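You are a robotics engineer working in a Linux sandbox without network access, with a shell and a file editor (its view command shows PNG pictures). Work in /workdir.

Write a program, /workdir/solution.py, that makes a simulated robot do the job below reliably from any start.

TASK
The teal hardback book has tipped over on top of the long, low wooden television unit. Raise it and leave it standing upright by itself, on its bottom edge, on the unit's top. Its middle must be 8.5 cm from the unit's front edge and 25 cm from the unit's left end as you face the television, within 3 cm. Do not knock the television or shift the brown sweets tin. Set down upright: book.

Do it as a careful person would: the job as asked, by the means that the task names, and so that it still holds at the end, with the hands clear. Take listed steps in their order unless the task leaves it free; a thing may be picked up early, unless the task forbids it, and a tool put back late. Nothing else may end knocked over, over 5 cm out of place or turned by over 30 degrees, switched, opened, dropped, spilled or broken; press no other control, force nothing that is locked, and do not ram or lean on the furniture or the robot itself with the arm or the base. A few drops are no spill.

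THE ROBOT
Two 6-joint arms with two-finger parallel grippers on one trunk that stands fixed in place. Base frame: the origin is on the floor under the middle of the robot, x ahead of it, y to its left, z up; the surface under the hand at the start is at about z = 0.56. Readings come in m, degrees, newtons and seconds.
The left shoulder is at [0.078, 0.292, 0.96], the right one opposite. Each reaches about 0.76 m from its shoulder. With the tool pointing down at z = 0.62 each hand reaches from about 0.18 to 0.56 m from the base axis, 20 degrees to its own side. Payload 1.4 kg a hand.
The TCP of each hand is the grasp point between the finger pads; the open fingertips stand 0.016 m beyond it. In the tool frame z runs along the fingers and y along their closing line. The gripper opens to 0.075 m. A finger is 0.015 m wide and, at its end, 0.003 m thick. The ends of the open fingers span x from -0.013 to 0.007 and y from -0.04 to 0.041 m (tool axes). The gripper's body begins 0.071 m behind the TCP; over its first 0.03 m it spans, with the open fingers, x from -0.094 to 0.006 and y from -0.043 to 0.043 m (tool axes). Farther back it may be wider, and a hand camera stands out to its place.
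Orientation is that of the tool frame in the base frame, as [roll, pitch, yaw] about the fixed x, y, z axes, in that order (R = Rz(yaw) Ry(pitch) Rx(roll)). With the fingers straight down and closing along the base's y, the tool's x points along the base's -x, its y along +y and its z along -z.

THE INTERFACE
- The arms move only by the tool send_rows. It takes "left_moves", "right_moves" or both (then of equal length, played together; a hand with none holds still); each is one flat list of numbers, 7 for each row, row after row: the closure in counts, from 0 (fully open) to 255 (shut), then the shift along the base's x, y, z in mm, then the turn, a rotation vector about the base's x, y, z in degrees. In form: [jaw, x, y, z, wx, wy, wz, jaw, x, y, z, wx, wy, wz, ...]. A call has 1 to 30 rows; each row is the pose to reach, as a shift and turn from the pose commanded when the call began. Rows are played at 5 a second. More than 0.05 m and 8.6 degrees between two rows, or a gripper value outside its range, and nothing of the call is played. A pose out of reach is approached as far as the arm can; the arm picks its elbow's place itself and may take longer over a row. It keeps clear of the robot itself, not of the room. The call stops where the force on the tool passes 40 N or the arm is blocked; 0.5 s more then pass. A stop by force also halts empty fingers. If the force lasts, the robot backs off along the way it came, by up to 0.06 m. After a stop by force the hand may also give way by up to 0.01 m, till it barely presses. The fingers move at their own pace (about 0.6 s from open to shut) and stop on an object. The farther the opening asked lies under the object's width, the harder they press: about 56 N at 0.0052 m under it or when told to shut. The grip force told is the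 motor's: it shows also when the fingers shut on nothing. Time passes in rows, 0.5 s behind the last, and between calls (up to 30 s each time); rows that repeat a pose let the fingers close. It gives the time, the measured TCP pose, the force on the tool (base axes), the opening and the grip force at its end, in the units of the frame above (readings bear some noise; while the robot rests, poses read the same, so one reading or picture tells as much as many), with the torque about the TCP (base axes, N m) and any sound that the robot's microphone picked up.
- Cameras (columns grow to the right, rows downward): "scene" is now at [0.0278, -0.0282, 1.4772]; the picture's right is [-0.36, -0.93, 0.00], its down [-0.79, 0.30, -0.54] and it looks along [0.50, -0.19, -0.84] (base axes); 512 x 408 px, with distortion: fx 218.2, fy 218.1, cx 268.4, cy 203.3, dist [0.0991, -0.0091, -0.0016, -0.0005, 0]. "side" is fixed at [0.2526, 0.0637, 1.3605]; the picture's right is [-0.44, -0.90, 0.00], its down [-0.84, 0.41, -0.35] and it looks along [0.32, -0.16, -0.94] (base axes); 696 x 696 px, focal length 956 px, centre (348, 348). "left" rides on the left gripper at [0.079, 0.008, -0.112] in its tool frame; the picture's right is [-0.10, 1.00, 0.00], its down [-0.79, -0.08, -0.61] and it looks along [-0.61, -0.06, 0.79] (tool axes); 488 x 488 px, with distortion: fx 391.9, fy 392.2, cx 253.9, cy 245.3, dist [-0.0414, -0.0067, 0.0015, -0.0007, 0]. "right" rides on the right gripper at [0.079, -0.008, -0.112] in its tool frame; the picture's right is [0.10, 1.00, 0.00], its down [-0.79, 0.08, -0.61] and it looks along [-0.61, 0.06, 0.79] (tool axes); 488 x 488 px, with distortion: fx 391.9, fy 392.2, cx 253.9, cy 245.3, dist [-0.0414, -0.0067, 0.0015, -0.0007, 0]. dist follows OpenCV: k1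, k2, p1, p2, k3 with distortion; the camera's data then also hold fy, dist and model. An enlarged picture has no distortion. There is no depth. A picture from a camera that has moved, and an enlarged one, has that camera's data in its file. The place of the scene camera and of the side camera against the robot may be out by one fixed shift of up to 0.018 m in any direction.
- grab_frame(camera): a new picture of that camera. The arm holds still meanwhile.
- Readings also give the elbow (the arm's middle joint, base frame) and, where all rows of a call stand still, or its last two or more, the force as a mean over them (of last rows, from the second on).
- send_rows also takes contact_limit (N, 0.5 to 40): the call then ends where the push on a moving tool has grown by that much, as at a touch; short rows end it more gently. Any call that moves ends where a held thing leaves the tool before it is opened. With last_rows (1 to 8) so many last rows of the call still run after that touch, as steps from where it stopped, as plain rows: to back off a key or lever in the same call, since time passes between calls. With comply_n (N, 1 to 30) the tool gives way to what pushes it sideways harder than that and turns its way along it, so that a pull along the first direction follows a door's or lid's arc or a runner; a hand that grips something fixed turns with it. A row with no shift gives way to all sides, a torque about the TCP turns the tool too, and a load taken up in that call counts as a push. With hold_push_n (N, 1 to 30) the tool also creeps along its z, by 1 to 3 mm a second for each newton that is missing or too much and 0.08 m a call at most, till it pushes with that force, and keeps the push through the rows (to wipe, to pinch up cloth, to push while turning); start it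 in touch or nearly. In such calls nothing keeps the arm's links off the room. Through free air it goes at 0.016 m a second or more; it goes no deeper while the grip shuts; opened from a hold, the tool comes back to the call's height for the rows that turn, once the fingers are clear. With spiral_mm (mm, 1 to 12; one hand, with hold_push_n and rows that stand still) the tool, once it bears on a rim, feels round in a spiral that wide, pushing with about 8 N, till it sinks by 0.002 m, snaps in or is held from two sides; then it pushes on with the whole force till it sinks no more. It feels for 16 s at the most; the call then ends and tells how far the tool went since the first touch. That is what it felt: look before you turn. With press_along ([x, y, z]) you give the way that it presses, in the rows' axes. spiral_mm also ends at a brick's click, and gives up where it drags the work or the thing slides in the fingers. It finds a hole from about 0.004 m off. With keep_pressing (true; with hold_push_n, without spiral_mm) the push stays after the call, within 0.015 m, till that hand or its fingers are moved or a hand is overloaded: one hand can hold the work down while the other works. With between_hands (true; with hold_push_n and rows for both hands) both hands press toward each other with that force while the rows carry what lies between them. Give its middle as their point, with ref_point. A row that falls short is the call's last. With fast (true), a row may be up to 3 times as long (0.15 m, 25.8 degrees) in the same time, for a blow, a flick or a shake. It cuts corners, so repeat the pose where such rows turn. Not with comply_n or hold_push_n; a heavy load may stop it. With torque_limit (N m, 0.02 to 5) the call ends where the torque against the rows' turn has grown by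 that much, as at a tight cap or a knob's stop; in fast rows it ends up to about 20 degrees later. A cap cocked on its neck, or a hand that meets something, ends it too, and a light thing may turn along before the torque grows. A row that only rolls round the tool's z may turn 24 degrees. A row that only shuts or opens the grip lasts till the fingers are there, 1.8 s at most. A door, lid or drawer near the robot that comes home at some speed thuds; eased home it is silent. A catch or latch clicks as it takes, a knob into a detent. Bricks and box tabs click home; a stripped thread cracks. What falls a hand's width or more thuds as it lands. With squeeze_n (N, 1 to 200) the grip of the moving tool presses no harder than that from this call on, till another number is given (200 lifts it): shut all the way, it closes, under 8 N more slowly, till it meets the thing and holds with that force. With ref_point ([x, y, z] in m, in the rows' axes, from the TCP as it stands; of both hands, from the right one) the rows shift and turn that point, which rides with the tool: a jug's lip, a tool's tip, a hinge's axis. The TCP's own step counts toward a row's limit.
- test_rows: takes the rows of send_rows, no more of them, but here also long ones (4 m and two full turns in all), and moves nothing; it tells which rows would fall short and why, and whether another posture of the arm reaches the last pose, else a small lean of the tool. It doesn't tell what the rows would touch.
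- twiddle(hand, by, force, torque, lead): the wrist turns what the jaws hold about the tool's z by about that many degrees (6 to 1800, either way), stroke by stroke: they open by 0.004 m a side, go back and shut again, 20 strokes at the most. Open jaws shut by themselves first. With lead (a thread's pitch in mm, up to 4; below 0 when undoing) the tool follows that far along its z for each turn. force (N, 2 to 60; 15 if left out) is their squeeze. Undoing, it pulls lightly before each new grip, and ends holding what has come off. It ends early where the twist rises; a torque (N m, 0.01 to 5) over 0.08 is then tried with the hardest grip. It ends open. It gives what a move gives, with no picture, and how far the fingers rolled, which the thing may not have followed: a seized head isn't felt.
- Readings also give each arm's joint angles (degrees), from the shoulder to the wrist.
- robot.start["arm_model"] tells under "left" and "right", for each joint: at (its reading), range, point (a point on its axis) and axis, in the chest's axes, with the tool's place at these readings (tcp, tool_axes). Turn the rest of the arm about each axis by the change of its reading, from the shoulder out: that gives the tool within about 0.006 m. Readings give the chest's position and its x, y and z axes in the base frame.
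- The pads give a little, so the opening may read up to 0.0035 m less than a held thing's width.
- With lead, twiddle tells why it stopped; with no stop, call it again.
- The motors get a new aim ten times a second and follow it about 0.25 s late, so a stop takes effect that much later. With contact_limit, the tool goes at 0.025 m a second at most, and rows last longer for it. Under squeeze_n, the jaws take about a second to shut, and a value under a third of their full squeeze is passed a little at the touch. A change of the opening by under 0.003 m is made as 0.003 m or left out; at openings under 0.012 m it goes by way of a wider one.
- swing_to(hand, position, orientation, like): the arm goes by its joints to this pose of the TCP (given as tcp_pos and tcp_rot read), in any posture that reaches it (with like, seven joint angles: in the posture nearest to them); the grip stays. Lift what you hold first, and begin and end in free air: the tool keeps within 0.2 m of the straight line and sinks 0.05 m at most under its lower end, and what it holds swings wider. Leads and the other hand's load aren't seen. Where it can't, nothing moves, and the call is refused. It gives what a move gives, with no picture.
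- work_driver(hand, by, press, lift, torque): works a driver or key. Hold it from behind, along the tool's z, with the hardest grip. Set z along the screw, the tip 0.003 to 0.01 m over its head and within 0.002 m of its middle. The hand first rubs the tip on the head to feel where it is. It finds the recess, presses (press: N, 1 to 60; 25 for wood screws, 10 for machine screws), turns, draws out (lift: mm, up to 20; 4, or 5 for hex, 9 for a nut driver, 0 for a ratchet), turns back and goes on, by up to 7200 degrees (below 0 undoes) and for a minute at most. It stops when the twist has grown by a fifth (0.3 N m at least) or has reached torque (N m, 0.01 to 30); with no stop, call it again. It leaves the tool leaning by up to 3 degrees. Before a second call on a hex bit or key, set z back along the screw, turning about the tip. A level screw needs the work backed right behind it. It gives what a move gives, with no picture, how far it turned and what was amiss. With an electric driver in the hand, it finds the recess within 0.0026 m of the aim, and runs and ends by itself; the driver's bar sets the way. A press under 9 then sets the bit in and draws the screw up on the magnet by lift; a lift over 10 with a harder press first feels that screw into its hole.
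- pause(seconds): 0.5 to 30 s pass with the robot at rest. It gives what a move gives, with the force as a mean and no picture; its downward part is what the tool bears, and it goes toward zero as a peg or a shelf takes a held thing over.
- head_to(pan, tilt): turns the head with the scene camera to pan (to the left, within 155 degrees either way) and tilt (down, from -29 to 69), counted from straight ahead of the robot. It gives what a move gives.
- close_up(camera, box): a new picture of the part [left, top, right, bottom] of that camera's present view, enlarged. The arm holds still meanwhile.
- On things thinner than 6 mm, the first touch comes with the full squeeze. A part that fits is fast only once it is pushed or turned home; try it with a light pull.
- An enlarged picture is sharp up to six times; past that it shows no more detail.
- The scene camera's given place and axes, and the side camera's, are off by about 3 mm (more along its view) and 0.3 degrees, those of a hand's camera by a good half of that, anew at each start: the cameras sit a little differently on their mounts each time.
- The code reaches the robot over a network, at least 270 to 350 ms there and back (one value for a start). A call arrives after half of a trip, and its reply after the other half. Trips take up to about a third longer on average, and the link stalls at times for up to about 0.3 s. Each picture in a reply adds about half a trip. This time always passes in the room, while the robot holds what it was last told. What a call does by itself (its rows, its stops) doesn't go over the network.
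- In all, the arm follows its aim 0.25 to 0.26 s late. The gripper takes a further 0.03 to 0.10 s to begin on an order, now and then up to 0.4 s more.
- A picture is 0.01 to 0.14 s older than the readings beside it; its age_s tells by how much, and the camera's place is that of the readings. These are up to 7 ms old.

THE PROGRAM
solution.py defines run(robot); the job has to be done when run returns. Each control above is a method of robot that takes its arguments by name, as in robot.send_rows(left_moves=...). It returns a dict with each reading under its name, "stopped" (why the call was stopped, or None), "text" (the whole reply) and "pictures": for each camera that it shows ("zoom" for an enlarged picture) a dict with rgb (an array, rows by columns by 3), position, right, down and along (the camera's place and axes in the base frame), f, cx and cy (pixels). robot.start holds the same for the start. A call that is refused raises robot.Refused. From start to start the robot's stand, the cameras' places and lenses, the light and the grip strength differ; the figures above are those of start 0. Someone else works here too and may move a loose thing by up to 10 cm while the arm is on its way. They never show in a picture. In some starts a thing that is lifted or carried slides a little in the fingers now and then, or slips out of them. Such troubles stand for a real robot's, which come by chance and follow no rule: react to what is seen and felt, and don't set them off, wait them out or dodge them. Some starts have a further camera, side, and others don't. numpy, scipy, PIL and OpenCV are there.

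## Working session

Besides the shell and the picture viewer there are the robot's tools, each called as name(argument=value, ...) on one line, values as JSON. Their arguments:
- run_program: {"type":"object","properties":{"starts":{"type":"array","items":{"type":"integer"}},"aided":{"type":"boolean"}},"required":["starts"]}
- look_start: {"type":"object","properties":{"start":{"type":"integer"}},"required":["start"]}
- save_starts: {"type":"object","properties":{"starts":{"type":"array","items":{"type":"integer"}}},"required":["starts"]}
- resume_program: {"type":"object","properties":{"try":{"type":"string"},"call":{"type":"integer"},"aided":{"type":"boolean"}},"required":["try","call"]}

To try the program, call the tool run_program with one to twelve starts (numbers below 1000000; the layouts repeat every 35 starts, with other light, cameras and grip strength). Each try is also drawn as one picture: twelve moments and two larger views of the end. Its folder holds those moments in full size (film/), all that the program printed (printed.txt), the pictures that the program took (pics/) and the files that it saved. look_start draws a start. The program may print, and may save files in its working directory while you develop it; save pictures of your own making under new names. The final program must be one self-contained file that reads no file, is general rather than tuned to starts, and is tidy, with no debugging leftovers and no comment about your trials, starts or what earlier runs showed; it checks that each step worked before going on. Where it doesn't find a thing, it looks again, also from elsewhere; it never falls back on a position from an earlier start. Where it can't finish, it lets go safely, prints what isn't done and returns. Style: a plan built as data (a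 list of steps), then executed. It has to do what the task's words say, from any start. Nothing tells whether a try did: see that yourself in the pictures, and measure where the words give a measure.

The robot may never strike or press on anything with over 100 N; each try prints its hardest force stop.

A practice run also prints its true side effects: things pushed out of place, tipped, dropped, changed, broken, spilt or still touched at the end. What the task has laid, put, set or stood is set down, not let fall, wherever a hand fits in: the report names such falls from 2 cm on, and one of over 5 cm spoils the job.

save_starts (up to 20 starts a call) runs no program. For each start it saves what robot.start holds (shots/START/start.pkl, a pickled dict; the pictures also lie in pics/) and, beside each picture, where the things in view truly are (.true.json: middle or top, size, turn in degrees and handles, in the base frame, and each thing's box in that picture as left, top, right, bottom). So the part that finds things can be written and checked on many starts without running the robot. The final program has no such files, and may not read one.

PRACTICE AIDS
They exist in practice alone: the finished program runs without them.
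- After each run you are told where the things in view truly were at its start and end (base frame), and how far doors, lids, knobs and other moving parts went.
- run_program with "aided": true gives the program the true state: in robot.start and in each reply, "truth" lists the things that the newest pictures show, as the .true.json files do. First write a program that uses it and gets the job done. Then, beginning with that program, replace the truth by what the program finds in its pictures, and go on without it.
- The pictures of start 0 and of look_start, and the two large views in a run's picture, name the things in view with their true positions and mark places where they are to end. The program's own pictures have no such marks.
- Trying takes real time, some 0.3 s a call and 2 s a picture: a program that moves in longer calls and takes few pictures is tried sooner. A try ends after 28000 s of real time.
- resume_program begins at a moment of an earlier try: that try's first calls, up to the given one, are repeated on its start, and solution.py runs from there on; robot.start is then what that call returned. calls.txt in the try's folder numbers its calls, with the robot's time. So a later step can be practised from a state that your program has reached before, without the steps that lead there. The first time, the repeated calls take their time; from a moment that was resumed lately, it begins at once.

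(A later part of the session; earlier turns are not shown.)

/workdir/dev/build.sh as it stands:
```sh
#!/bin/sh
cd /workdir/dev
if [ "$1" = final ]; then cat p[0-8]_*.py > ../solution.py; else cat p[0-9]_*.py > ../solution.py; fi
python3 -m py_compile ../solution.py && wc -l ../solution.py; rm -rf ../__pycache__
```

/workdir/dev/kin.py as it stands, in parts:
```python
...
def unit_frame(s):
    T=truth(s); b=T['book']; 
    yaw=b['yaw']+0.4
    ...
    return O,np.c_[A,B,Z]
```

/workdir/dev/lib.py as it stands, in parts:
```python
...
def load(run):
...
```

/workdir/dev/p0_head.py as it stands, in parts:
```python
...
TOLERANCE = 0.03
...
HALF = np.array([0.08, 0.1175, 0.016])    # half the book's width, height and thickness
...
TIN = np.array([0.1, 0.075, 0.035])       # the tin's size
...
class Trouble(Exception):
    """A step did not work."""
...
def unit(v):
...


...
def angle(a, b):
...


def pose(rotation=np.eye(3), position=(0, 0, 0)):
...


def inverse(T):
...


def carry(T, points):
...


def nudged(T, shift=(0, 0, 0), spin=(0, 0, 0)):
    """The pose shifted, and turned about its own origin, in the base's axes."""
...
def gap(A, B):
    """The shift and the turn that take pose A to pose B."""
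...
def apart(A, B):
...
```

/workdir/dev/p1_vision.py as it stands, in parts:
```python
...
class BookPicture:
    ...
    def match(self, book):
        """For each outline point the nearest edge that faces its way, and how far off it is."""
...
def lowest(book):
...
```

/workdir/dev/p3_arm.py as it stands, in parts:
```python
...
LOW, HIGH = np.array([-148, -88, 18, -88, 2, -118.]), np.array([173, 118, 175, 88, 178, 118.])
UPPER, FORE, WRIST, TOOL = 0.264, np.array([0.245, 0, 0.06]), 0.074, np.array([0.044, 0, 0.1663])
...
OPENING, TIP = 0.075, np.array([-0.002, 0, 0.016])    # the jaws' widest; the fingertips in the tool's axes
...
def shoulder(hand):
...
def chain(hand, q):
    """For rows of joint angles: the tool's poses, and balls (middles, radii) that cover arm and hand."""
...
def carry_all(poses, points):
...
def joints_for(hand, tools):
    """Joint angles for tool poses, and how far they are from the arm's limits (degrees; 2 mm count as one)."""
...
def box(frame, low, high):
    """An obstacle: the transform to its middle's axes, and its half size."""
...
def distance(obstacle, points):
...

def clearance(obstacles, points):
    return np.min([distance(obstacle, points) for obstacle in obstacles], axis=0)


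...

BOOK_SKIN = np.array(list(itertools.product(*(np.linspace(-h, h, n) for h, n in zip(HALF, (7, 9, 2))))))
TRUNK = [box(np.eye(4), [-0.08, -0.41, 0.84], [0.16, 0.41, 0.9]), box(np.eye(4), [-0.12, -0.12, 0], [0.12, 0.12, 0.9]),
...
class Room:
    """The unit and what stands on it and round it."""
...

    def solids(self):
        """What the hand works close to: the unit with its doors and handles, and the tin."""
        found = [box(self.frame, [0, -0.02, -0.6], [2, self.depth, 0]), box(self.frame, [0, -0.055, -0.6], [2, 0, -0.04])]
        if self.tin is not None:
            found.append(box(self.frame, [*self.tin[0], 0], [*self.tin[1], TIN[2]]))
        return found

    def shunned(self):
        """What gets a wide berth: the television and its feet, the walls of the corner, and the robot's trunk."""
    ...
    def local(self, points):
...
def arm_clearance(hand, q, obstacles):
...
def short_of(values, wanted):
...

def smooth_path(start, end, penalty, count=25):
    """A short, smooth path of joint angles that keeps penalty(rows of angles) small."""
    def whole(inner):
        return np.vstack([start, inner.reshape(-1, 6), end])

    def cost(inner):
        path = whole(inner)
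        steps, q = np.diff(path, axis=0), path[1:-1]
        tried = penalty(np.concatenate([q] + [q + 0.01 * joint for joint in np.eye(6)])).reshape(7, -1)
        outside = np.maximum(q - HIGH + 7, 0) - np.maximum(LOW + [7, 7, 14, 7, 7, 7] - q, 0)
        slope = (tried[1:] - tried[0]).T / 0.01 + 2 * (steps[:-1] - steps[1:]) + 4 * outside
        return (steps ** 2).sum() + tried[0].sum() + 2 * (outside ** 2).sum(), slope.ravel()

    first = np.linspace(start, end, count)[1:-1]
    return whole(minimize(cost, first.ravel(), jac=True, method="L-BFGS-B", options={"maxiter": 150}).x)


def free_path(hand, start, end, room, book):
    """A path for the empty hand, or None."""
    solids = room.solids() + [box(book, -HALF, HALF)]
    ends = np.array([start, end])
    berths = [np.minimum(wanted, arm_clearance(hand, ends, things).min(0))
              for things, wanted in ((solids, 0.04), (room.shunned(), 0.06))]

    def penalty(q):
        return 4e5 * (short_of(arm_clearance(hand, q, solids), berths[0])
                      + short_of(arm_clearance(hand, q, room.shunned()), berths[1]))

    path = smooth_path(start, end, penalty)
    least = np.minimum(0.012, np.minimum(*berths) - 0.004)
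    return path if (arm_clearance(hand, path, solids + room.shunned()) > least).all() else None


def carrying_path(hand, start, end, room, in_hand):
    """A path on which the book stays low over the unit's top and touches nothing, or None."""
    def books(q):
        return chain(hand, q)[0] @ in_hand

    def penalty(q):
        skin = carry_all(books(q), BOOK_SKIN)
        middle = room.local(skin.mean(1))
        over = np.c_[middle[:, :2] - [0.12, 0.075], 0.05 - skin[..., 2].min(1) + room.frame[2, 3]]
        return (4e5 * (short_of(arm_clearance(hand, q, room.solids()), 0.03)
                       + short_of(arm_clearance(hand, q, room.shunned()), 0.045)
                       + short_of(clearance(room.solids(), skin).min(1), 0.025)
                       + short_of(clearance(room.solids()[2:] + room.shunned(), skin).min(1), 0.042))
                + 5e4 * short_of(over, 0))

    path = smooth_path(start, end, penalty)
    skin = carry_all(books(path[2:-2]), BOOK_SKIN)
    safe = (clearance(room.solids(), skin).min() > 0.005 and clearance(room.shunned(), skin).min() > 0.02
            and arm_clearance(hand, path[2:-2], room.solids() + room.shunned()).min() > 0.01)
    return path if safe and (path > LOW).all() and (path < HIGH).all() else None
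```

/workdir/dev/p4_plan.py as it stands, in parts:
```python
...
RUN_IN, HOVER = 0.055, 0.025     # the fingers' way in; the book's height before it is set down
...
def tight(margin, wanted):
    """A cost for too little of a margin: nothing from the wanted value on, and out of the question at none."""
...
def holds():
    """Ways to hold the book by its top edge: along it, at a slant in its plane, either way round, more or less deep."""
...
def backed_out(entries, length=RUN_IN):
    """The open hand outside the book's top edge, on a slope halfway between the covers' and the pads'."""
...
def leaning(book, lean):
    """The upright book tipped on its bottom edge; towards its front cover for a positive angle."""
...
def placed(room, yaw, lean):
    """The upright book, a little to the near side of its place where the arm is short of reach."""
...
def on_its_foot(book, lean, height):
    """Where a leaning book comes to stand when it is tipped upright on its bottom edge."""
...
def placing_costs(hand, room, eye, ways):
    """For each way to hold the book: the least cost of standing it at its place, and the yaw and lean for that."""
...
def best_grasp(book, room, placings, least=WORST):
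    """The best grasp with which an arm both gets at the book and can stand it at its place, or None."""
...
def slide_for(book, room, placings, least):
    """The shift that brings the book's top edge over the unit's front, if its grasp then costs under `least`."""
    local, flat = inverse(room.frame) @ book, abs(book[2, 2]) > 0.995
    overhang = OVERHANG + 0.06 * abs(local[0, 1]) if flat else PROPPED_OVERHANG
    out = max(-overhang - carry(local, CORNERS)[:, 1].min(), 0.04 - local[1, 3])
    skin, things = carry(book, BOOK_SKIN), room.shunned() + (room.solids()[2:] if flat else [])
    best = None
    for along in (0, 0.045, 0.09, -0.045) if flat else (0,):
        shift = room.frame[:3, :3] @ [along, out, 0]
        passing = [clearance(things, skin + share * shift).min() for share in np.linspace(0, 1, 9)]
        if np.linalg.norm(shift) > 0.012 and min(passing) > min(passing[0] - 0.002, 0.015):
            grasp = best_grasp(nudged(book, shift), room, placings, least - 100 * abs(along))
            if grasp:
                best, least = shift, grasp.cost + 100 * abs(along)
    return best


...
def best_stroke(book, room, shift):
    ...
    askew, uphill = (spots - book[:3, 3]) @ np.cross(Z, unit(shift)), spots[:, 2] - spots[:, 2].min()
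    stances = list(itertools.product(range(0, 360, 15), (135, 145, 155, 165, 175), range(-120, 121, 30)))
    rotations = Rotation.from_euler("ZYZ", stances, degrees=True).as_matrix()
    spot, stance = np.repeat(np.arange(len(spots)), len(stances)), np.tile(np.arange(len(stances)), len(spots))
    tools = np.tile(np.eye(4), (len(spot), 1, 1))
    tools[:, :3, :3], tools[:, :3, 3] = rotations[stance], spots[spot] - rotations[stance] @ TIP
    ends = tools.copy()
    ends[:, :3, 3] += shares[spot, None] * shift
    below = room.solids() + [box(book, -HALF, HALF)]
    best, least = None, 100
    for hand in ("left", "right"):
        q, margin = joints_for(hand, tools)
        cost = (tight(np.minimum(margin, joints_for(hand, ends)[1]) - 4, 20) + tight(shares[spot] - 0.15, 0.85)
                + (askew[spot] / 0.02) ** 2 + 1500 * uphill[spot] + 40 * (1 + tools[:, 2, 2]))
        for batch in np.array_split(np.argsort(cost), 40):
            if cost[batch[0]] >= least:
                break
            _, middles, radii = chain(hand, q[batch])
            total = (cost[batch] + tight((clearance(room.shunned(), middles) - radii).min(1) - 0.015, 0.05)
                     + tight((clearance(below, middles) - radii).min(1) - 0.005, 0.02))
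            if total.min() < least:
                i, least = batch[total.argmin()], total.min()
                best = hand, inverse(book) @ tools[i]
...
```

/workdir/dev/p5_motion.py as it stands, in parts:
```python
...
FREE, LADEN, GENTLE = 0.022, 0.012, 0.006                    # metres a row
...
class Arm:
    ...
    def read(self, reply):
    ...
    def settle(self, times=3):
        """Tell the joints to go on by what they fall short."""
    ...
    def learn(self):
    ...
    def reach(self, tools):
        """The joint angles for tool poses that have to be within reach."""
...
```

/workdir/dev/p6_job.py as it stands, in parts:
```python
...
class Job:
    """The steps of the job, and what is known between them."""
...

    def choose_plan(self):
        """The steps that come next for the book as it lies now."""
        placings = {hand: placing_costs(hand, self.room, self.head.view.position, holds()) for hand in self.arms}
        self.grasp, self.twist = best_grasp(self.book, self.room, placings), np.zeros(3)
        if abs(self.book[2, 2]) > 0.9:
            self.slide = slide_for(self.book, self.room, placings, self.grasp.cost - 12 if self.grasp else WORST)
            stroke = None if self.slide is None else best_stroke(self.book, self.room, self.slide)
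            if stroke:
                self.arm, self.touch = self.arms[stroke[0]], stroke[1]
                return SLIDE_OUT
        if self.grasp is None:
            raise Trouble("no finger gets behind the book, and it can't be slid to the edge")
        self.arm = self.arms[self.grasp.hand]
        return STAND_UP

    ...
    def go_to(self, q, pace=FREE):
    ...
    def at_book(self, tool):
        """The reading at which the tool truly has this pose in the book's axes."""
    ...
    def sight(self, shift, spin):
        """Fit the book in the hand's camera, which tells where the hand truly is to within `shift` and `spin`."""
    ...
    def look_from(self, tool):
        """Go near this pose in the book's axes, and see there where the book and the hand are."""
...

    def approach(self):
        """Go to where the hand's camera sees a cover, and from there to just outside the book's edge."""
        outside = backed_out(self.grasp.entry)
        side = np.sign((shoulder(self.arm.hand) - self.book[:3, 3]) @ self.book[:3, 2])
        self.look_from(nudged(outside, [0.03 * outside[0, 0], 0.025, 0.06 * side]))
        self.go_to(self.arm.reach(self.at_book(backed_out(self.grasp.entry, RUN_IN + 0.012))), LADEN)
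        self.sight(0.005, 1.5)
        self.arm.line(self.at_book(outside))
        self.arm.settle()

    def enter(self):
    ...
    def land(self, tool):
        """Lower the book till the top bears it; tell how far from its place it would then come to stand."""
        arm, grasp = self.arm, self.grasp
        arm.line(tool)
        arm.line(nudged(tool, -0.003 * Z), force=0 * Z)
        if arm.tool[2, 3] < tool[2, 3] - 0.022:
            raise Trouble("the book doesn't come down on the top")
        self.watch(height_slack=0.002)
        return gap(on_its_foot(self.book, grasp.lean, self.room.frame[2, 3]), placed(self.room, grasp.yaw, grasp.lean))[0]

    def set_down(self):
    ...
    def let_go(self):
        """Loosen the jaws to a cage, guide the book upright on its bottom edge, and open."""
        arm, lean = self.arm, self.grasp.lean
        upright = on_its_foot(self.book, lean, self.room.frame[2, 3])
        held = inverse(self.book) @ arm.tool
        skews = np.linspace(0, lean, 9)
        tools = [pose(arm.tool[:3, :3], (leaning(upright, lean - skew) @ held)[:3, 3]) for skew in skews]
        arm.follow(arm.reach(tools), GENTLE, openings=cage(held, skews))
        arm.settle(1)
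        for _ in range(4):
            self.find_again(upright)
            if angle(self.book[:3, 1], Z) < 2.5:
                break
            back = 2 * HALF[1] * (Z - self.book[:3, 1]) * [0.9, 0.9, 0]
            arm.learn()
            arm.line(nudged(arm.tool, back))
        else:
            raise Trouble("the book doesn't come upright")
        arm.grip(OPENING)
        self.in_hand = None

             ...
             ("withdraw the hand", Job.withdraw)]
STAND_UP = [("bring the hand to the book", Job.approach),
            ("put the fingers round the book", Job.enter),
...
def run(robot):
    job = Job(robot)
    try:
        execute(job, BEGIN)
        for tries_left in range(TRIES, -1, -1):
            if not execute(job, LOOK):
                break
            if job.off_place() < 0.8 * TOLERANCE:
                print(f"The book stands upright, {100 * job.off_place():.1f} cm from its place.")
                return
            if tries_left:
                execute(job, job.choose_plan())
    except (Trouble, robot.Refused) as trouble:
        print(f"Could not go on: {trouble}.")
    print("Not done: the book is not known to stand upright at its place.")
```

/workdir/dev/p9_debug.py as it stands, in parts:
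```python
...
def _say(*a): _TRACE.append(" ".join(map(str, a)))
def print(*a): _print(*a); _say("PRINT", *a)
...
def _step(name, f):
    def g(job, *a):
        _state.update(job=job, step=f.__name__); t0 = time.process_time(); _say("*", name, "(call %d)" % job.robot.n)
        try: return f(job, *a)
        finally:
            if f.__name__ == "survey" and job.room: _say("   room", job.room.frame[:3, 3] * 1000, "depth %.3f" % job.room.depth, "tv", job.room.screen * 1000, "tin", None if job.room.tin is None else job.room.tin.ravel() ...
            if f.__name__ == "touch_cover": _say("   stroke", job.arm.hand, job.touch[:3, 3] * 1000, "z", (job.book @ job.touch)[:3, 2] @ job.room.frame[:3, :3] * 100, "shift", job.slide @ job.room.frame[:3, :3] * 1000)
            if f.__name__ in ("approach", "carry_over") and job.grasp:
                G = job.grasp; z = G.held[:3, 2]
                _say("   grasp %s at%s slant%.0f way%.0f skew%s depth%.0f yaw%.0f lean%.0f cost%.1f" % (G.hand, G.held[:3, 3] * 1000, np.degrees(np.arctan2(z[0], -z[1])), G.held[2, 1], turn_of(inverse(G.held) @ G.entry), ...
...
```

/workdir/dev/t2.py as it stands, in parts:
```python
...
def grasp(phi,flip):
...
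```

```bash
cd /workdir/dev; cp p[0-9]_*.py old/; python3 - <<'EOF'
s=open('p3_arm.py').read()
s=s.replace('''def smooth_path(start, end, penalty, count=25):
    """A short, smooth path of joint angles that keeps penalty(rows of angles) small."""
    def whole(inner):
        return np.vstack([start, inner.reshape(-1, 6), end])
''','''def smooth_path(draft, penalty):
    """A short, smooth path of joint angles between the draft's ends that keeps penalty(rows of angles) small."""
    def whole(inner):
        return np.vstack([draft[0], inner.reshape(-1, 6), draft[-1]])
''')
s=s.replace('''    first = np.linspace(start, end, count)[1:-1]
    return whole(minimize(cost, first.ravel(), jac=True''','''    return whole(minimize(cost, draft[1:-1].ravel(), jac=True''')
s=s.replace('''    path = smooth_path(start, end, penalty)
    least =''','''    path = smooth_path(np.linspace(start, end, KNOTS), penalty)
    least =''')
old=s[s.index('def carrying_path'):]
new='''def carrying_path(hand, start, end, room, in_hand):
    """A path on which the book goes straight, stays low over the unit's top and touches nothing, or None."""
    def books(q):
        return chain(hand, q)[0] @ in_hand

    first, last = books([start, end])
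    shift, spin = gap(first, last)

    def penalty(q):
        skin = carry_all(books(q), BOOK_SKIN)
        stray = np.linalg.norm((skin.mean(1) - first[:3, 3] - shift / 2)[:, :2], axis=1)
        spare = np.c_[room.local(skin.mean(1))[:, :2] - [0.12, 0.075], np.linalg.norm(shift[:2]) / 2 - stray,
                      0.05 - skin[..., 2].min(1) + room.frame[2, 3]]
        return (4e5 * (short_of(arm_clearance(hand, q, room.solids()), 0.03)
                       + short_of(arm_clearance(hand, q, room.shunned()), 0.045)
                       + short_of(clearance(room.solids(), skin).min(1), 0.025)
                       + short_of(clearance(room.solids()[2:] + room.shunned(), skin).min(1), 0.042))
                + 5e4 * short_of(spare, 0))

    straight = [nudged(first, share * shift, share * spin) for share in np.linspace(0, 1, KNOTS)[1:-1]]
    raised = np.array([nudged(book, (room.frame[2, 3] + 0.045 - lowest(book)) * Z) for book in straight])
    for draft in np.vstack([start, joints_for(hand, raised @ inverse(in_hand))[0], end]), np.linspace(start, end, KNOTS):
        path = smooth_path(draft, penalty)
        skin = carry_all(books(path[2:-2]), BOOK_SKIN)
        if (clearance(room.solids(), skin).min() > 0.005 and clearance(room.shunned(), skin).min() > 0.02
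                and arm_clearance(hand, path[2:-2], room.solids() + room.shunned()).min() > 0.01
                and (path >= LOW).all() and (path <= HIGH).all()):
            return path
    return None

'''
s=s.replace(old,new+"\n")
s=s.replace('''BOOK_SKIN = np''','''KNOTS = 25      # postures along a path
BOOK_SKIN = np''')
open('p3_arm.py','w').write(s)
EOF
cat > t24.py <<'EOF'
from lib import *
import re, lib
oldns=dict(lib.__dict__); exec(open('old/p3_arm.py').read(),oldns)
num=lambda s: np.array([float(x) for x in s.split()])
def cases(pat):
  for d in sorted(glob.glob('/workdir/runs/%s_*'%pat)):
    try: T=open(d+'/trace.txt').read().split('\n'); L=pickle.load(open(d+'/log.pkl','rb'))
    except Exception: continue
    s=int(d.split('start')[1])%35; O,U=kin.unit_frame(s)
    for i,line in enumerate(T):
        m=re.match(r'\* carry.*call (\d+)',line)
        if not m: continue
        l=[l for l in L if l['n']==int(m.group(1))]
        if not l or 'fit' not in l[0]: continue
        l=l[0]; r=[x for x in T[:i] if x.startswith('   room')][-1]
        tv=num(re.search(r'tv \[(.*?)\]',r).group(1))/1000; tin=num(re.search(r'tin \[(.*?)\]',r).group(1)).reshape(2,2)/1000
        c=num(re.search(r' c\[(.*?)\]',T[i-1]).group(1))/1000
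        room=Room(pose(U,l['fit'][:3,3]-U@c),.424,tv,tin)
        hand=re.search(r'grasp (\w+)',[x for x in T[:i] if x.startswith('   grasp')][-1]).group(1)
        yield d.split('/')[-1],hand,room,l
if __name__=='__main__':
  for name,hand,room,l in cases(sys.argv[1]):
    tool,book=l['tool'],l['fit']; in_hand=inverse(tool)@book
    eye=np.array(l['pic']['position'])+l['shift']
    (cost,),(yaw,),(lean,)=placing_costs(hand,room,eye,inverse(in_hand)[None])
    start=joints_for(hand,tool)[0]; end=joints_for(hand,nudged(leaning(placed(room,yaw,lean),lean),HOVER*Z)@inverse(in_hand))[0]
    out=[]
    for f in (oldns['carrying_path'],carrying_path):
        t=time.time(); path=f(hand,start,end,room,in_hand); t=time.time()-t
        if path is None: out.append('NONE'); continue
        skin=carry_all(chain(hand,path)[0]@in_hand,BOOK_SKIN); mid=room.local(skin.mean(1))*1000
        out.append('len%4.0f dq%4.0f step%3.0f y%4.0f..%3.0f high%3.0f top%3.0f tin%3.0f tv%3.0f %.1fs'%(np.linalg.norm(np.diff(mid,axis=0),axis=1).sum(),np.linalg.norm(np.diff(path,axis=0),axis=1).sum(),np.abs(np.diff(path,axis=0)).max(),mid[:,1].min(),mid[:,1].max(),1000*(skin[...,2].min(1).max()-room.frame[2,3]),1000*distance(room.solids()[0],skin[2:-2]).min(),1000*distance(room.solids()[2],skin[2:-2]).min(),1000*clearance(room.shunned(),skin).min(),t))
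    print(name,hand[0],yaw,lean,' | '.join(out),flush=True)
EOF
python3 t24.py '02[68]'
```

```text
026_start20 r 40.0 0.0 len 263 dq 122 step  4 y  95..210 high 47 top 25 tin 41 tv 41 0.6s | len 210 dq 137 step  4 y  75..150 high 58 top 33 tin 40 tv 84 0.6s
026_start21 l 30.0 20.0 len 153 dq  90 step  3 y  51..124 high 51 top 30 tin 42 tv 44 0.9s | len 148 dq  90 step  3 y  51..121 high 51 top 33 tin 42 tv 46 1.0s
026_start22 l 40.0 12.0 len 268 dq 110 step  5 y  71..172 high 53 top 24 tin 37 tv 37 1.1s | len 207 dq 113 step  4 y  71..158 high 56 top 26 tin 40 tv 40 0.9s
026_start25 l 30.0 16.0 len 167 dq  93 step  3 y  59..154 high 42 top 29 tin 41 tv 42 0.9s | len 163 dq  94 step  4 y  59..146 high 48 top 25 tin 41 tv 42 1.0s
026_start26 l 30.0 12.0 len 198 dq 114 step  4 y  68..149 high 52 top 29 tin 41 tv 38 0.7s | len  70 dq 119 step  4 y  68.. 76 high 47 top 25 tin 41 tv 38 1.8s
026_start27 l 40.0 4.0 len 214 dq 113 step  4 y  87..177 high 54 top 24 tin 39 tv 39 0.6s | len 182 dq 120 step  4 y  86..153 high 57 top 28 tin 41 tv 71 1.3s
026_start28 l 30.0 20.0 len 144 dq  77 step  3 y  51..115 high 51 top 37 tin 42 tv 43 1.0s | len 149 dq  77 step  3 y  51..118 high 51 top 38 tin 42 tv 44 1.3s
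026_start29 l 30.0 24.0 len 206 dq  84 step  3 y  44..150 high 54 top 26 tin 40 tv 40 0.3s | len 173 dq  83 step  3 y  44..151 high 50 top 31 tin 42 tv 45 0.6s
026_start32 l 40.0 20.0 len 181 dq  89 step  3 y  56..142 high 54 top 27 tin 41 tv 41 1.2s | len 172 dq  89 step  3 y  56..141 high 51 top 28 tin 42 tv 42 1.3s
026_start33 l 30.0 24.0 len 175 dq  73 step  3 y  44..143 high 51 top 30 tin 42 tv 43 0.6s | len 175 dq  73 step  3 y  44..143 high 51 top 30 tin 42 tv 45 1.4s
026_start8 l 40.0 4.0 len 222 dq 114 step  5 y  87..163 high 51 top 25 tin 39 tv 39 2.0s | len 157 dq 115 step  4 y  87..147 high 55 top 25 tin 41 tv 50 1.0s
028_start105 l 40.0 4.0 len 250 dq 106 step  4 y  87..175 high 57 top 25 tin 39 tv 39 0.3s | len 207 dq 112 step  4 y  87..152 high 57 top 33 tin 41 tv 59 0.7s
028_start108 r 30.0 0.0 len 390 dq 176 step  7 y  61..172 high 74 top 32 tin 38 tv 40 0.6s | len 140 dq 170 step  5 y  61.. 96 high 25 top 25 tin 42 tv 52 0.7s
028_start110 l 40.0 12.0 len 226 dq 109 step  3 y  71..166 high 51 top 27 tin 42 tv 42 0.9s | len 201 dq 114 step  4 y  71..149 high 56 top 27 tin 41 tv 42 0.8s
028_start117 l 40.0 24.0 len 243 dq 103 step  4 y  50..146 high 64 top 26 tin 37 tv 37 1.9s | len 205 dq 104 step  4 y  50..148 high 52 top 32 tin 41 tv 41 1.6s
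028_start117 r 0.0 0.0 len  44 dq  41 step  1 y  68.. 99 high 26 top 25 tin 42 tv 73 0.8s | len  40 dq  41 step  1 y  68.. 95 high 26 top 25 tin 42 tv 72 0.6s
028_start129 l 20.0 0.0 len 202 dq 134 step  5 y  95..140 high 51 top 28 tin 39 tv 39 0.5s | len 185 dq 135 step  6 y  92..139 high 54 top 27 tin 40 tv 40 1.2s
028_start133 l 80.0 0.0 len 374 dq 153 step  4 y  95..226 high 55 top 25 tin 42 tv 42 0.5s | len 223 dq 165 step  6 y  95..160 high 58 top 25 tin 41 tv 54 0.8s
028_start133 l 40.0 12.0 len 242 dq 119 step  4 y  71..171 high 50 top 27 tin 42 tv 42 1.2s | len 181 dq 126 step  4 y  71..130 high 52 top 30 tin 41 tv 41 0.9s
028_start133 l 30.0 20.0 len 206 dq 106 step  4 y  51..144 high 51 top 34 tin 42 tv 42 0.8s | len 173 dq 110 step  4 y  51..123 high 51 top 38 tin 41 tv 41 1.3s
028_start137 l 30.0 24.0 len 292 dq 104 step  4 y  44..157 high 58 top 29 tin 38 tv 38 1.0s | len 240 dq 106 step  4 y  44..149 high 54 top 27 tin 41 tv 41 1.4s
028_start138 l 30.0 20.0 len 202 dq  99 step  4 y  51..143 high 53 top 25 tin 40 tv 40 1.0s | len 183 dq  98 step  4 y  51..147 high 51 top 27 tin 42 tv 42 1.5s
028_start23 l 40.0 12.0 len 207 dq 110 step  4 y  71..163 high 52 top 28 tin 41 tv 41 0.7s | len 180 dq 112 step  4 y  71..147 high 53 top 25 tin 41 tv 42 0.7s
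028_start30 r 20.0 0.0 len 310 dq 111 step  5 y  95..223 high 50 top 25 tin 38 tv 38 0.9s | len 252 dq 119 step  4 y  71..153 high 58 top 37 tin 41 tv 84 0.8s
028_start30 r 20.0 0.0 len 256 dq 109 step  5 y  95..206 high 43 top 25 tin 38 tv 38 0.6s | len 237 dq 121 step  4 y  95..155 high 58 top 30 tin 40 tv 62 1.0s
028_start31 l 30.0 16.0 len 258 dq 109 step  4 y  59..165 high 58 top 28 tin 39 tv 39 0.5s | len 224 dq 113 step  4 y  59..151 high 55 top 25 tin 41 tv 41 1.1s
028_start34 l 40.0 16.0 len 242 dq 107 step  3 y  64..163 high 57 top 28 tin 41 tv 41 0.7s | len 225 dq 112 step  4 y  64..155 high 55 top 26 tin 41 tv 41 1.4s
```

```bash
cd /workdir/dev; python3 - <<'EOF'
def sub(f,a,b):
    s=open(f).read(); assert s.count(a)==1,(f,a,s.count(a)); open(f,'w').write(s.replace(a,b))
sub('p3_arm.py','''        stray = np.linalg.norm((skin.mean(1) - first[:3, 3] - shift / 2)[:, :2], axis=1)
        spare = np.c_[room.local(skin.mean(1))[:, :2] - [0.12, 0.075], np.linalg.norm(shift[:2]) / 2 - stray,
                      0.05 - skin[..., 2].min(1) + room.frame[2, 3]]
''','''        stray = np.linalg.norm((skin.mean(1) - first[:3, 3] - shift / 2)[:, :2], axis=1)
        berth = clearance(room.shunned(), skin).min(1)
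        spare = np.c_[room.local(skin.mean(1))[:, :2] - [0.12, 0.075], np.linalg.norm(shift[:2]) / 2 - stray,
                      0.05 - skin[..., 2].min(1) + room.frame[2, 3], berth - 0.07]
''')
sub('p3_arm.py','''                       + short_of(clearance(room.solids()[2:] + room.shunned(), skin).min(1), 0.042))''',
'''                       + short_of(clearance(room.tins(), skin).min(1), 0.042) + short_of(berth, 0.042))''')
sub('p3_arm.py','''    return np.min([distance(obstacle, points) for obstacle in obstacles], axis=0)''',
'''    return np.min([np.ones(points.shape[:-1]), *(distance(obstacle, points) for obstacle in obstacles)], axis=0)''')
sub('p3_arm.py','''def clearance(obstacles, points):
''','''def clearance(obstacles, points):
    """How far the points are from the nearest obstacle, up to a metre."""
''')
sub('p3_arm.py','''    def solids(self):
        """What the hand works close to: the unit with its doors and handles, and the tin."""
        found = [box(self.frame, [0, -0.02, -0.6], [2, self.depth, 0]), box(self.frame, [0, -0.055, -0.6], [2, 0, -0.04])]
        if self.tin is not None:
            found.append(box(self.frame, [*self.tin[0], 0], [*self.tin[1], TIN[2]]))
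        return found
''','''    def tins(self):
        return [] if self.tin is None else [box(self.frame, [*self.tin[0], 0], [*self.tin[1], TIN[2]])]

    def solids(self):
        """What the hand works close to: the unit with its doors and handles, and the tin."""
        return [box(self.frame, [0, -0.02, -0.6], [2, self.depth, 0]),
                box(self.frame, [0, -0.055, -0.6], [2, 0, -0.04])] + self.tins()
''')
sub('p4_plan.py','clearance(room.solids()[2:] + room.shunned(), skin)','clearance(room.tins() + room.shunned(), skin)')
sub('p4_plan.py','(room.solids()[2:] if flat else [])','(room.tins() if flat else [])')
sub('p4_plan.py','''    below = room.solids() + [box(book, -HALF, HALF)]
''','''    leading = tools[:, :3, :3] @ (TOOL + TIP) @ unit(shift)      # fingertips that go ahead of the wrist tend to jam
    below = room.solids() + [box(book, -HALF, HALF)]
''')
sub('p4_plan.py','''                + (askew[spot] / 0.02) ** 2 + 1500 * uphill[spot] + 40 * (1 + tools[:, 2, 2]))''',
'''                + (askew[spot] / 0.02) ** 2 + 1500 * uphill[spot] + 40 * (1 + tools[:, 2, 2])
                + tight(0.05 - leading, 0.07))''')
sub('p6_job.py','''    def choose_plan(self):
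        """The steps that come next for the book as it lies now."""
        placings = {hand: placing_costs(hand, self.room, self.head.view.position, holds()) for hand in self.arms}
''','''    def placings(self, hands):
        return {hand: placing_costs(hand, self.room, self.head.view.position, holds()) for hand in hands}

    def choose_plan(self):
        """The steps that come next for the book as it lies now."""
        placings = self.placings(self.arms)
''')
sub('p6_job.py','''    def approach(self):
        """Go to where the hand's camera sees a cover, and from there to just outside the book's edge."""
        outside = backed_out(self.grasp.entry)
        side = np.sign((shoulder(self.arm.hand) - self.book[:3, 3]) @ self.book[:3, 2])
        self.look_from(nudged(outside, [0.03 * outside[0, 0], 0.025, 0.06 * side]))
        self.go_to(self.arm.reach(self.at_book(backed_out(self.grasp.entry, RUN_IN + 0.012))), LADEN)
        self.sight(0.005, 1.5)
        self.arm.line(self.at_book(outside))
        self.arm.settle()
''','''    def size_up(self):
        """Go to where the hand's camera sees a cover, and choose the grasp anew; for a quite different one, look again."""
        side = np.sign((shoulder(self.arm.hand) - self.book[:3, 3]) @ self.book[:3, 2])
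        outlook = lambda entry: nudged(backed_out(entry), [0.03 * entry[0, 0], 0.025, 0.06 * side])
        first = self.grasp.entry
        self.look_from(outlook(first))
        self.grasp = best_grasp(self.book, self.room, self.placings([self.arm.hand]))
        if self.grasp is None:
            raise Trouble("it lies out of this hand's reach")
        if apart(first, self.grasp.entry)[1] > 25:
            self.look_from(outlook(self.grasp.entry))

    def approach(self):
        """Go to just outside the book's edge, with a closer look on the way."""
        self.go_to(self.arm.reach(self.at_book(backed_out(self.grasp.entry, RUN_IN + 0.012))), LADEN)
        self.sight(0.005, 1.5)
        self.arm.line(self.at_book(backed_out(self.grasp.entry)))
        self.arm.settle()
''')
sub('p6_job.py','''STAND_UP = [("bring the hand''','''STAND_UP = [("look at the book from close by", Job.size_up),
            ("bring the hand''')
sub('p6_job.py','''        """Lower the book till the top bears it; tell how far from its place it would then come to stand."""''',
'''        """Lower the book till the top bears it; tell the shift to its place, or as near as the arm can right it."""''')
sub('p6_job.py','''        return gap(on_its_foot(self.book, grasp.lean, self.room.frame[2, 3]), placed(self.room, grasp.yaw, grasp.lean))[0]
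''','''        upright = on_its_foot(self.book, grasp.lean, self.room.frame[2, 3])
        last = pose(arm.tool[:3, :3], (upright @ inverse(self.in_hand))[:3, 3])
        nearer = np.outer(np.arange(0, 0.021, 0.002), unit((shoulder(arm.hand) - last[:3, 3]) * [1, 1, 0]))
        shifts = gap(upright, placed(self.room, grasp.yaw, grasp.lean))[0] + nearer
        return max(shifts, key=lambda shift: min(joints_for(arm.hand, nudged(last, shift))[1], 2))
''')
sub('p6_job.py','''            if angle(self.book[:3, 1], Z) < 2.5:
                break
            back = 2 * HALF[1] * (Z - self.book[:3, 1]) * [0.9, 0.9, 0]
            arm.learn()
            arm.line(nudged(arm.tool, back))
        else:
            raise Trouble("the book doesn't come upright")
''','''            righted = nudged(arm.tool, 2 * HALF[1] * (Z - self.book[:3, 1]) * [0.9, 0.9, 0])
            if angle(self.book[:3, 1], Z) < 2.5 or joints_for(arm.hand, righted)[1] < 0:
                break
            arm.learn()
            arm.line(righted)
        if angle(self.book[:3, 1], Z) > 5:
            raise Trouble("the book doesn't come upright")
''')
sub('p6_job.py','0.8 * TOLERANCE','0.7 * TOLERANCE')
sub('p9_debug.py','("approach", "carry_over")','("size_up", "carry_over")')
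sub('p9_debug.py','''        try: return f(job, *a)
        finally:
            if f.__name__ == "survey"''','''        if f.__name__ == "size_up": _say("   first choice cost%.1f lean%.0f" % (job.grasp.cost, job.grasp.lean))
        try: return f(job, *a)
        finally:
            if f.__name__ == "survey"''')
EOF
./build.sh; python3 t24.py '028' | cut -d'|' -f2 | head -20; cat t7.py
```

```text
1494 ../solution.py
 len 210 dq 113 step  4 y  87..153 high 59 top 33 tin 41 tv 67 0.9s
 len 137 dq 170 step  5 y  61.. 96 high 25 top 25 tin 41 tv 60 0.9s
 len 207 dq 118 step  4 y  71..149 high 58 top 29 tin 41 tv 65 1.0s
 len 196 dq 106 step  4 y  50..142 high 56 top 32 tin 41 tv 68 0.9s
 len  40 dq  41 step  1 y  68.. 95 high 26 top 25 tin 42 tv 72 0.7s
 len 210 dq 137 step  6 y  89..136 high 61 top 28 tin 40 tv 62 0.8s
 len 232 dq 166 step  5 y  95..159 high 59 top 26 tin 40 tv 67 0.9s
 len 194 dq 133 step  4 y  71..133 high 57 top 36 tin 41 tv 65 0.8s
 len 184 dq 115 step  4 y  51..125 high 56 top 40 tin 41 tv 66 0.8s
 len 235 dq 108 step  4 y  44..147 high 57 top 30 tin 41 tv 65 0.8s
 len 169 dq 101 step  3 y  51..141 high 55 top 29 tin 41 tv 67 0.8s
 len 182 dq 116 step  4 y  71..148 high 57 top 26 tin 41 tv 66 0.8s
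 len 247 dq 120 step  4 y  72..151 high 58 top 36 tin 41 tv 84 1.5s
 len 250 dq 120 step  5 y  74..155 high 57 top 35 tin 41 tv 84 1.0s
 len 221 dq 115 step  4 y  59..151 high 58 top 31 tin 41 tv 66 0.7s
 len 220 dq 114 step  4 y  64..155 high 59 top 33 tin 41 tv 66 0.7s
exec(open('lib.py').read())
th=np.radians(13.8); w=np.array([np.cos(th),0,-np.sin(th)]); h=np.array([0,-1.,0])
def plan(b,room,P):
    g=best_grasp(b,room,P); sh=slide_for(b,room,P,g.cost-12 if g else WORST); st=None if sh is None else best_stroke(b,room,sh)
    out=describe(g,b,room) if g else 'None'
    if sh is not None:
        b2=nudged(b,sh); out=out[-9:]+' SLIDE %s %s -> %s'%(sh@room.frame[:3,:3],st and (st[0],(carry(st[1],TIP)[:2]*1000).round().tolist()),describe(best_grasp(b2,room,P),b2,room))
    return out
if __name__=='__main__':
  for s in map(int,sys.argv[1:]):
    room,book=true_room(s); t0=time.time(); P=placings_for(room)
    for name,b in (('init',book),('back',room.frame@pose(turn(-3*Z)@np.c_[w,h,np.cross(w,h)],[.2045,.1847,.035])),('flat',flat(room,.225,.16)),('drop',flat(room,.253,.023,18))):
        r=plan(b,room,P)
        print('%2d'%s,name,'%4.1fs'%(time.time()-t0),r,flush=True); t0=time.time()
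```

```bash
cd /workdir/dev; python3 t7.py 3 12 30 | cut -c1-220
```

```text
 3 init  5.7s r x -60 slant -18 way  1 skew -20  10 depth 38 hc  7 room  9 pick 11 yaw  10 lean  0 place 56 cost 22.1
 3 back  1.2s r x -60 slant  -6 way  1 skew -25   5 depth 32 hc  9 room  6 pick 21 yaw  10 lean  0 place 54 cost 34.2
 3 flat  2.1s None SLIDE [ 0.    -0.108  0.   ] ('right', [0.0, 0.0]) -> r x -12 slant -36 way  1 skew -15  -0 depth 31 hc  2 room  9 pick 13 yaw  10 lean  0 place 28 cost 11.8
 3 drop  0.9s r x -24 slant -30 way  1 skew -15   5 depth 38 hc  1 room 14 pick 13 yaw  60 lean  0 place 40 cost  9.1
12 init  4.4s l x -48 slant   6 way  1 skew -15   0 depth 33 hc  5 room 10 pick 11 yaw  40 lean 20 place 10 cost 32.6
12 back  1.8s cost 81.0 SLIDE [ 0.    -0.088  0.   ] ('right', [50.0, 60.0]) -> l x -60 slant   6 way  1 skew -15   0 depth 27 hc 13 room  8 pick 16 yaw  40 lean 20 place 12 cost 37.9
12 flat  2.7s None SLIDE [ 0.045 -0.109  0.   ] ('right', [25.0, 20.0]) -> l x -36 slant  36 way -1 skew   5 -10 depth 25 hc  6 room 11 pick  9 yaw  90 lean  0 place 15 cost 18.5
12 drop  0.9s l x  -0 slant  60 way -1 skew   5  -5 depth 31 hc  2 room 13 pick  6 yaw  60 lean  0 place 14 cost  9.5
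30 init  4.2s r x -60 slant -18 way  1 skew -20   5 depth 38 hc  7 room  9 pick 12 yaw  10 lean  0 place 64 cost 19.3
30 back  1.1s r x -60 slant  -6 way  1 skew -25   5 depth 32 hc  9 room  6 pick 17 yaw  10 lean  0 place 45 cost 34.5
30 flat  1.8s None SLIDE [ 0.    -0.109  0.   ] ('right', [0.0, 0.0]) -> r x  12 slant -30 way  1 skew -15   5 depth 32 hc  1 room 10 pick 13 yaw   0 lean  0 place 42 cost  9.2
30 drop  0.8s r x -12 slant -12 way  1 skew -15   0 depth 38 hc  0 room 14 pick 14 yaw  10 lean  0 place 61 cost  5.3
```

run_program(starts=[145,152,161,163,168,169,172,173,143,157,160,170], aided=true)

```text
start 145: the program ran to its end; ended at 133 s after 51 calls; force stops 0; side effects: none; picture: runs/031_start145/film.png
truly, at the start (base frame, m): book middle [0.643, -0.033, 0.6], turned 43.0 degrees; television middle [0.289, -0.513, 0.8], turned -137.0 degrees; television cord middle [0.605, -0.423, 0.592]; television plug middle [0.755, -0.355, 0.78], turned -137.0 degrees
truly, at the end (base frame, m): book middle [0.551, -0.072, 0.677], turned 162.0 degrees
truly, parts that move: toy cupboard left door turns from 0 (shut) to 100 (open) degrees: 0 at the start, 0 to 0 on the way, 0 at the end; toy cupboard right door turns from 0 (shut) to 100 (open) degrees: 0 at the start, 0 to 0 on the way, 0 at the end
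The book stands upright, 1.8 cm from its place.

start 152: the program ran to its end; ended at 257 s after 102 calls; force stops 0; side effects: none; picture: runs/031_start152/film.png
truly, at the start (base frame, m): book middle [0.652, -0.041, 0.6], turned 38.0 degrees; television middle [0.261, -0.492, 0.8], turned -142.0 degrees; television cord middle [0.583, -0.427, 0.592]; television plug middle [0.739, -0.371, 0.78], turned -142.0 degrees
truly, at the end (base frame, m): book middle [0.571, -0.082, 0.677], turned -172.0 degrees
truly, parts that move: toy cupboard left door turns from 0 (shut) to 100 (open) degrees: 0 at the start, 0 to 0 on the way, 0 at the end; toy cupboard right door turns from 0 (shut) to 100 (open) degrees: 0 at the start, 0 to 0 on the way, 0 at the end
The book stands upright, 0.3 cm from its place.

start 161: the program ran to its end; ended at 149 s after 55 calls; force stops 0; side effects: none; picture: runs/031_start161/film.png
truly, at the start (base frame, m): book middle [0.65, -0.01, 0.6], turned 39.0 degrees; television middle [0.265, -0.465, 0.8], turned -141.0 degrees; television cord middle [0.586, -0.397, 0.592]; television plug middle [0.741, -0.338, 0.78], turned -141.0 degrees; sweets tin middle [0.744, 0.008, 0.577], turned 129.0 degrees
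truly, at the end (base frame, m): book middle [0.564, -0.047, 0.677], turned 170.0 degrees; television rack top top [0.65, 0.013, 0.56], turned -141.0 degrees
truly, parts that move: toy cupboard left door turns from 0 (shut) to 100 (open) degrees: 0 at the start, 0 to 0 on the way, 0 at the end; toy cupboard right door turns from 0 (shut) to 100 (open) degrees: 0 at the start, 0 to 0 on the way, 0 at the end
The book stands upright, 1.0 cm from its place.

start 163: the program ran to its end; ended at 154 s after 58 calls; force stops 0; side effects: none; picture: runs/031_start163/film.png
truly, at the start (base frame, m): book middle [0.65, -0.022, 0.6], turned 39.0 degrees; television middle [0.266, -0.479, 0.8], turned -141.0 degrees; television cord middle [0.587, -0.41, 0.592]; sweets tin middle [0.744, -0.004, 0.577], turned 129.0 degrees; television plug middle [0.742, -0.351, 0.78], turned -141.0 degrees; toy cupboard right door middle [0.411, -0.062, 0.332], turned to 0.0 degrees (shut 0.0, open 100.0)
truly, at the end (base frame, m): book middle [0.565, -0.061, 0.677], turned 171.0 degrees
truly, parts that move: toy cupboard right door turns from 0 (shut) to 100 (open) degrees: 0 at the start, 0 to 0 on the way, 0 at the end; toy cupboard left door turns from 0 (shut) to 100 (open) degrees: 0 at the start, 0 to 0 on the way, 0 at the end
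The book stands upright, 0.9 cm from its place.

start 168: the program ran to its end; ended at 252 s after 98 calls; force stops 0; side effects: none; picture: runs/031_start168/film.png
truly, at the start (base frame, m): book middle [0.627, -0.08, 0.6], turned 39.0 degrees; television middle [0.247, -0.54, 0.8], turned -140.0 degrees; television cord middle [0.568, -0.467, 0.592]; television plug middle [0.722, -0.407, 0.78], turned -140.0 degrees; sweets tin middle [0.721, -0.061, 0.577], turned 130.0 degrees
truly, at the end (base frame, m): book middle [0.552, -0.122, 0.677], turned 139.0 degrees; television rack top top [0.627, -0.057, 0.56], turned -140.0 degrees
truly, parts that move: toy cupboard left door turns from 0 (shut) to 100 (open) degrees: 0 at the start, 0 to 0 on the way, 0 at the end; toy cupboard right door turns from 0 (shut) to 100 (open) degrees: 0 at the start, 0 to 0 on the way, 0 at the end
The book stands upright, 0.3 cm from its place.

start 169: the program ran to its end; ended at 154 s after 57 calls; force stops 0; side effects: none; picture: runs/031_start169/film.png
truly, at the start (base frame, m): book middle [0.667, 0.008, 0.6], turned 42.0 degrees; television middle [0.307, -0.468, 0.8], turned -138.0 degrees; television cord middle [0.624, -0.382, 0.592]; sweets tin middle [0.76, 0.031, 0.577], turned 132.0 degrees; television plug middle [0.775, -0.316, 0.78], turned -138.0 degrees
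truly, at the end (base frame, m): book middle [0.58, -0.031, 0.677], turned 172.0 degrees
truly, parts that move: toy cupboard left door turns from 0 (shut) to 100 (open) degrees: 0 at the start, 0 to 0 on the way, 0 at the end; toy cupboard right door turns from 0 (shut) to 100 (open) degrees: 0 at the start, 0 to 0 on the way, 0 at the end
The book stands upright, 1.3 cm from its place.

start 172: the program ran to its end; ended at 141 s after 52 calls; force stops 0; side effects: none; picture: runs/031_start172/film.png
truly, at the start (base frame, m): book middle [0.655, -0.018, 0.6], turned 39.0 degrees; television middle [0.272, -0.475, 0.8], turned -141.0 degrees; television cord middle [0.593, -0.405, 0.592]; television plug middle [0.747, -0.346, 0.78], turned -141.0 degrees
truly, at the end (base frame, m): book middle [0.567, -0.055, 0.677], turned 159.0 degrees
truly, parts that move: toy cupboard left door turns from 0 (shut) to 100 (open) degrees: 0 at the start, 0 to 0 on the way, 0 at the end; toy cupboard right door turns from 0 (shut) to 100 (open) degrees: 0 at the start, 0 to 0 on the way, 0 at the end
The book stands upright, 1.1 cm from its place.

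start 173: the program ran to its end; ended at 142 s after 55 calls; force stops 0; side effects: none; picture: runs/031_start173/film.png
truly, at the start (base frame, m): book middle [0.659, -0.017, 0.6], turned 40.0 degrees; television middle [0.284, -0.482, 0.8], turned -140.0 degrees; television cord middle [0.603, -0.406, 0.592]; television plug middle [0.757, -0.344, 0.78], turned -140.0 degrees
truly, at the end (base frame, m): book middle [0.562, -0.055, 0.677], turned 170.0 degrees; television rack top top [0.658, 0.005, 0.56], turned -140.0 degrees
truly, parts that move: toy cupboard left door turns from 0 (shut) to 100 (open) degrees: 0 at the start, 0 to 0 on the way, 0 at the end; toy cupboard right door turns from 0 (shut) to 100 (open) degrees: 0 at the start, 0 to 0 on the way, 0 at the end
The book stands upright, 2.1 cm from its place.

start 143: the program ran to its end; ended at 129 s after 50 calls; force stops 0; side effects: none; picture: runs/031_start143/film.png
truly, at the start (base frame, m): book middle [0.439, -0.394, 0.6], turned 0.0 degrees; sweets tin middle [0.523, -0.439, 0.577], turned 90.0 degrees; television cord middle [0.145, -0.654, 0.592]
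truly, at the end (base frame, m): book middle [0.354, -0.375, 0.677], turned 120.0 degrees
truly, parts that move: toy cupboard left door turns from 0 (shut) to 100 (open) degrees: 0 at the start, 0 to 0 on the way, 0 at the end; toy cupboard right door turns from 0 (shut) to 100 (open) degrees: 0 at the start, 0 to 0 on the way, 0 at the end
The book stands upright, 0.1 cm from its place.

start 157: the program ran to its end; ended at 132 s after 50 calls; force stops 0; side effects: none; picture: runs/031_start157/film.png
truly, at the start (base frame, m): book middle [0.514, -0.392, 0.6], turned 6.0 degrees; sweets tin middle [0.603, -0.427, 0.577], turned 97.0 degrees; television plug middle [0.416, -0.719, 0.78], turned -173.0 degrees; television cord middle [0.254, -0.686, 0.592]; toy cupboard right door middle [0.291, -0.298, 0.332], turned to 0.0 degrees (shut 0.0, open 100.0); television middle [-0.054, -0.573, 0.8], turned -173.0 degrees
truly, at the end (base frame, m): book middle [0.431, -0.385, 0.677], turned 117.0 degrees
truly, parts that move: toy cupboard right door turns from 0 (shut) to 100 (open) degrees: 0 at the start, 0 to 0 on the way, 0 at the end; toy cupboard left door turns from 0 (shut) to 100 (open) degrees: 0 at the start, 0 to 0 on the way, 0 at the end
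The book stands upright, 0.3 cm from its place.

start 160: the program ran to its end; ended at 133 s after 49 calls; force stops 0; side effects: none; picture: runs/031_start160/film.png
truly, at the start (base frame, m): book middle [0.496, -0.419, 0.6], turned 4.0 degrees; sweets tin middle [0.583, -0.458, 0.577], turned 94.0 degrees; television cord middle [0.221, -0.699, 0.592]
truly, at the end (base frame, m): book middle [0.413, -0.404, 0.677], turned 113.0 degrees
truly, parts that move: toy cupboard left door turns from 0 (shut) to 100 (open) degrees: 0 at the start, 0 to 0 on the way, 0 at the end; toy cupboard right door turns from 0 (shut) to 100 (open) degrees: 0 at the start, 0 to 0 on the way, 0 at the end
The book stands upright, 0.4 cm from its place.

start 170: the program ran to its end; ended at 138 s after 53 calls; force stops 0; side effects: none; picture: runs/031_start170/film.png
truly, at the start (base frame, m): book middle [0.5, -0.404, 0.6], turned 5.0 degrees; sweets tin middle [0.588, -0.441, 0.577], turned 95.0 degrees; television middle [-0.074, -0.568, 0.8], turned -175.0 degrees
truly, at the end (base frame, m): book middle [0.409, -0.391, 0.677], turned 115.0 degrees
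truly, parts that move: toy cupboard left door turns from 0 (shut) to 100 (open) degrees: 0 at the start, 0 to 0 on the way, 0 at the end; toy cupboard right door turns from 0 (shut) to 100 (open) degrees: 0 at the start, 0 to 0 on the way, 0 at the end
The book stands upright, 0.3 cm from its place.
```

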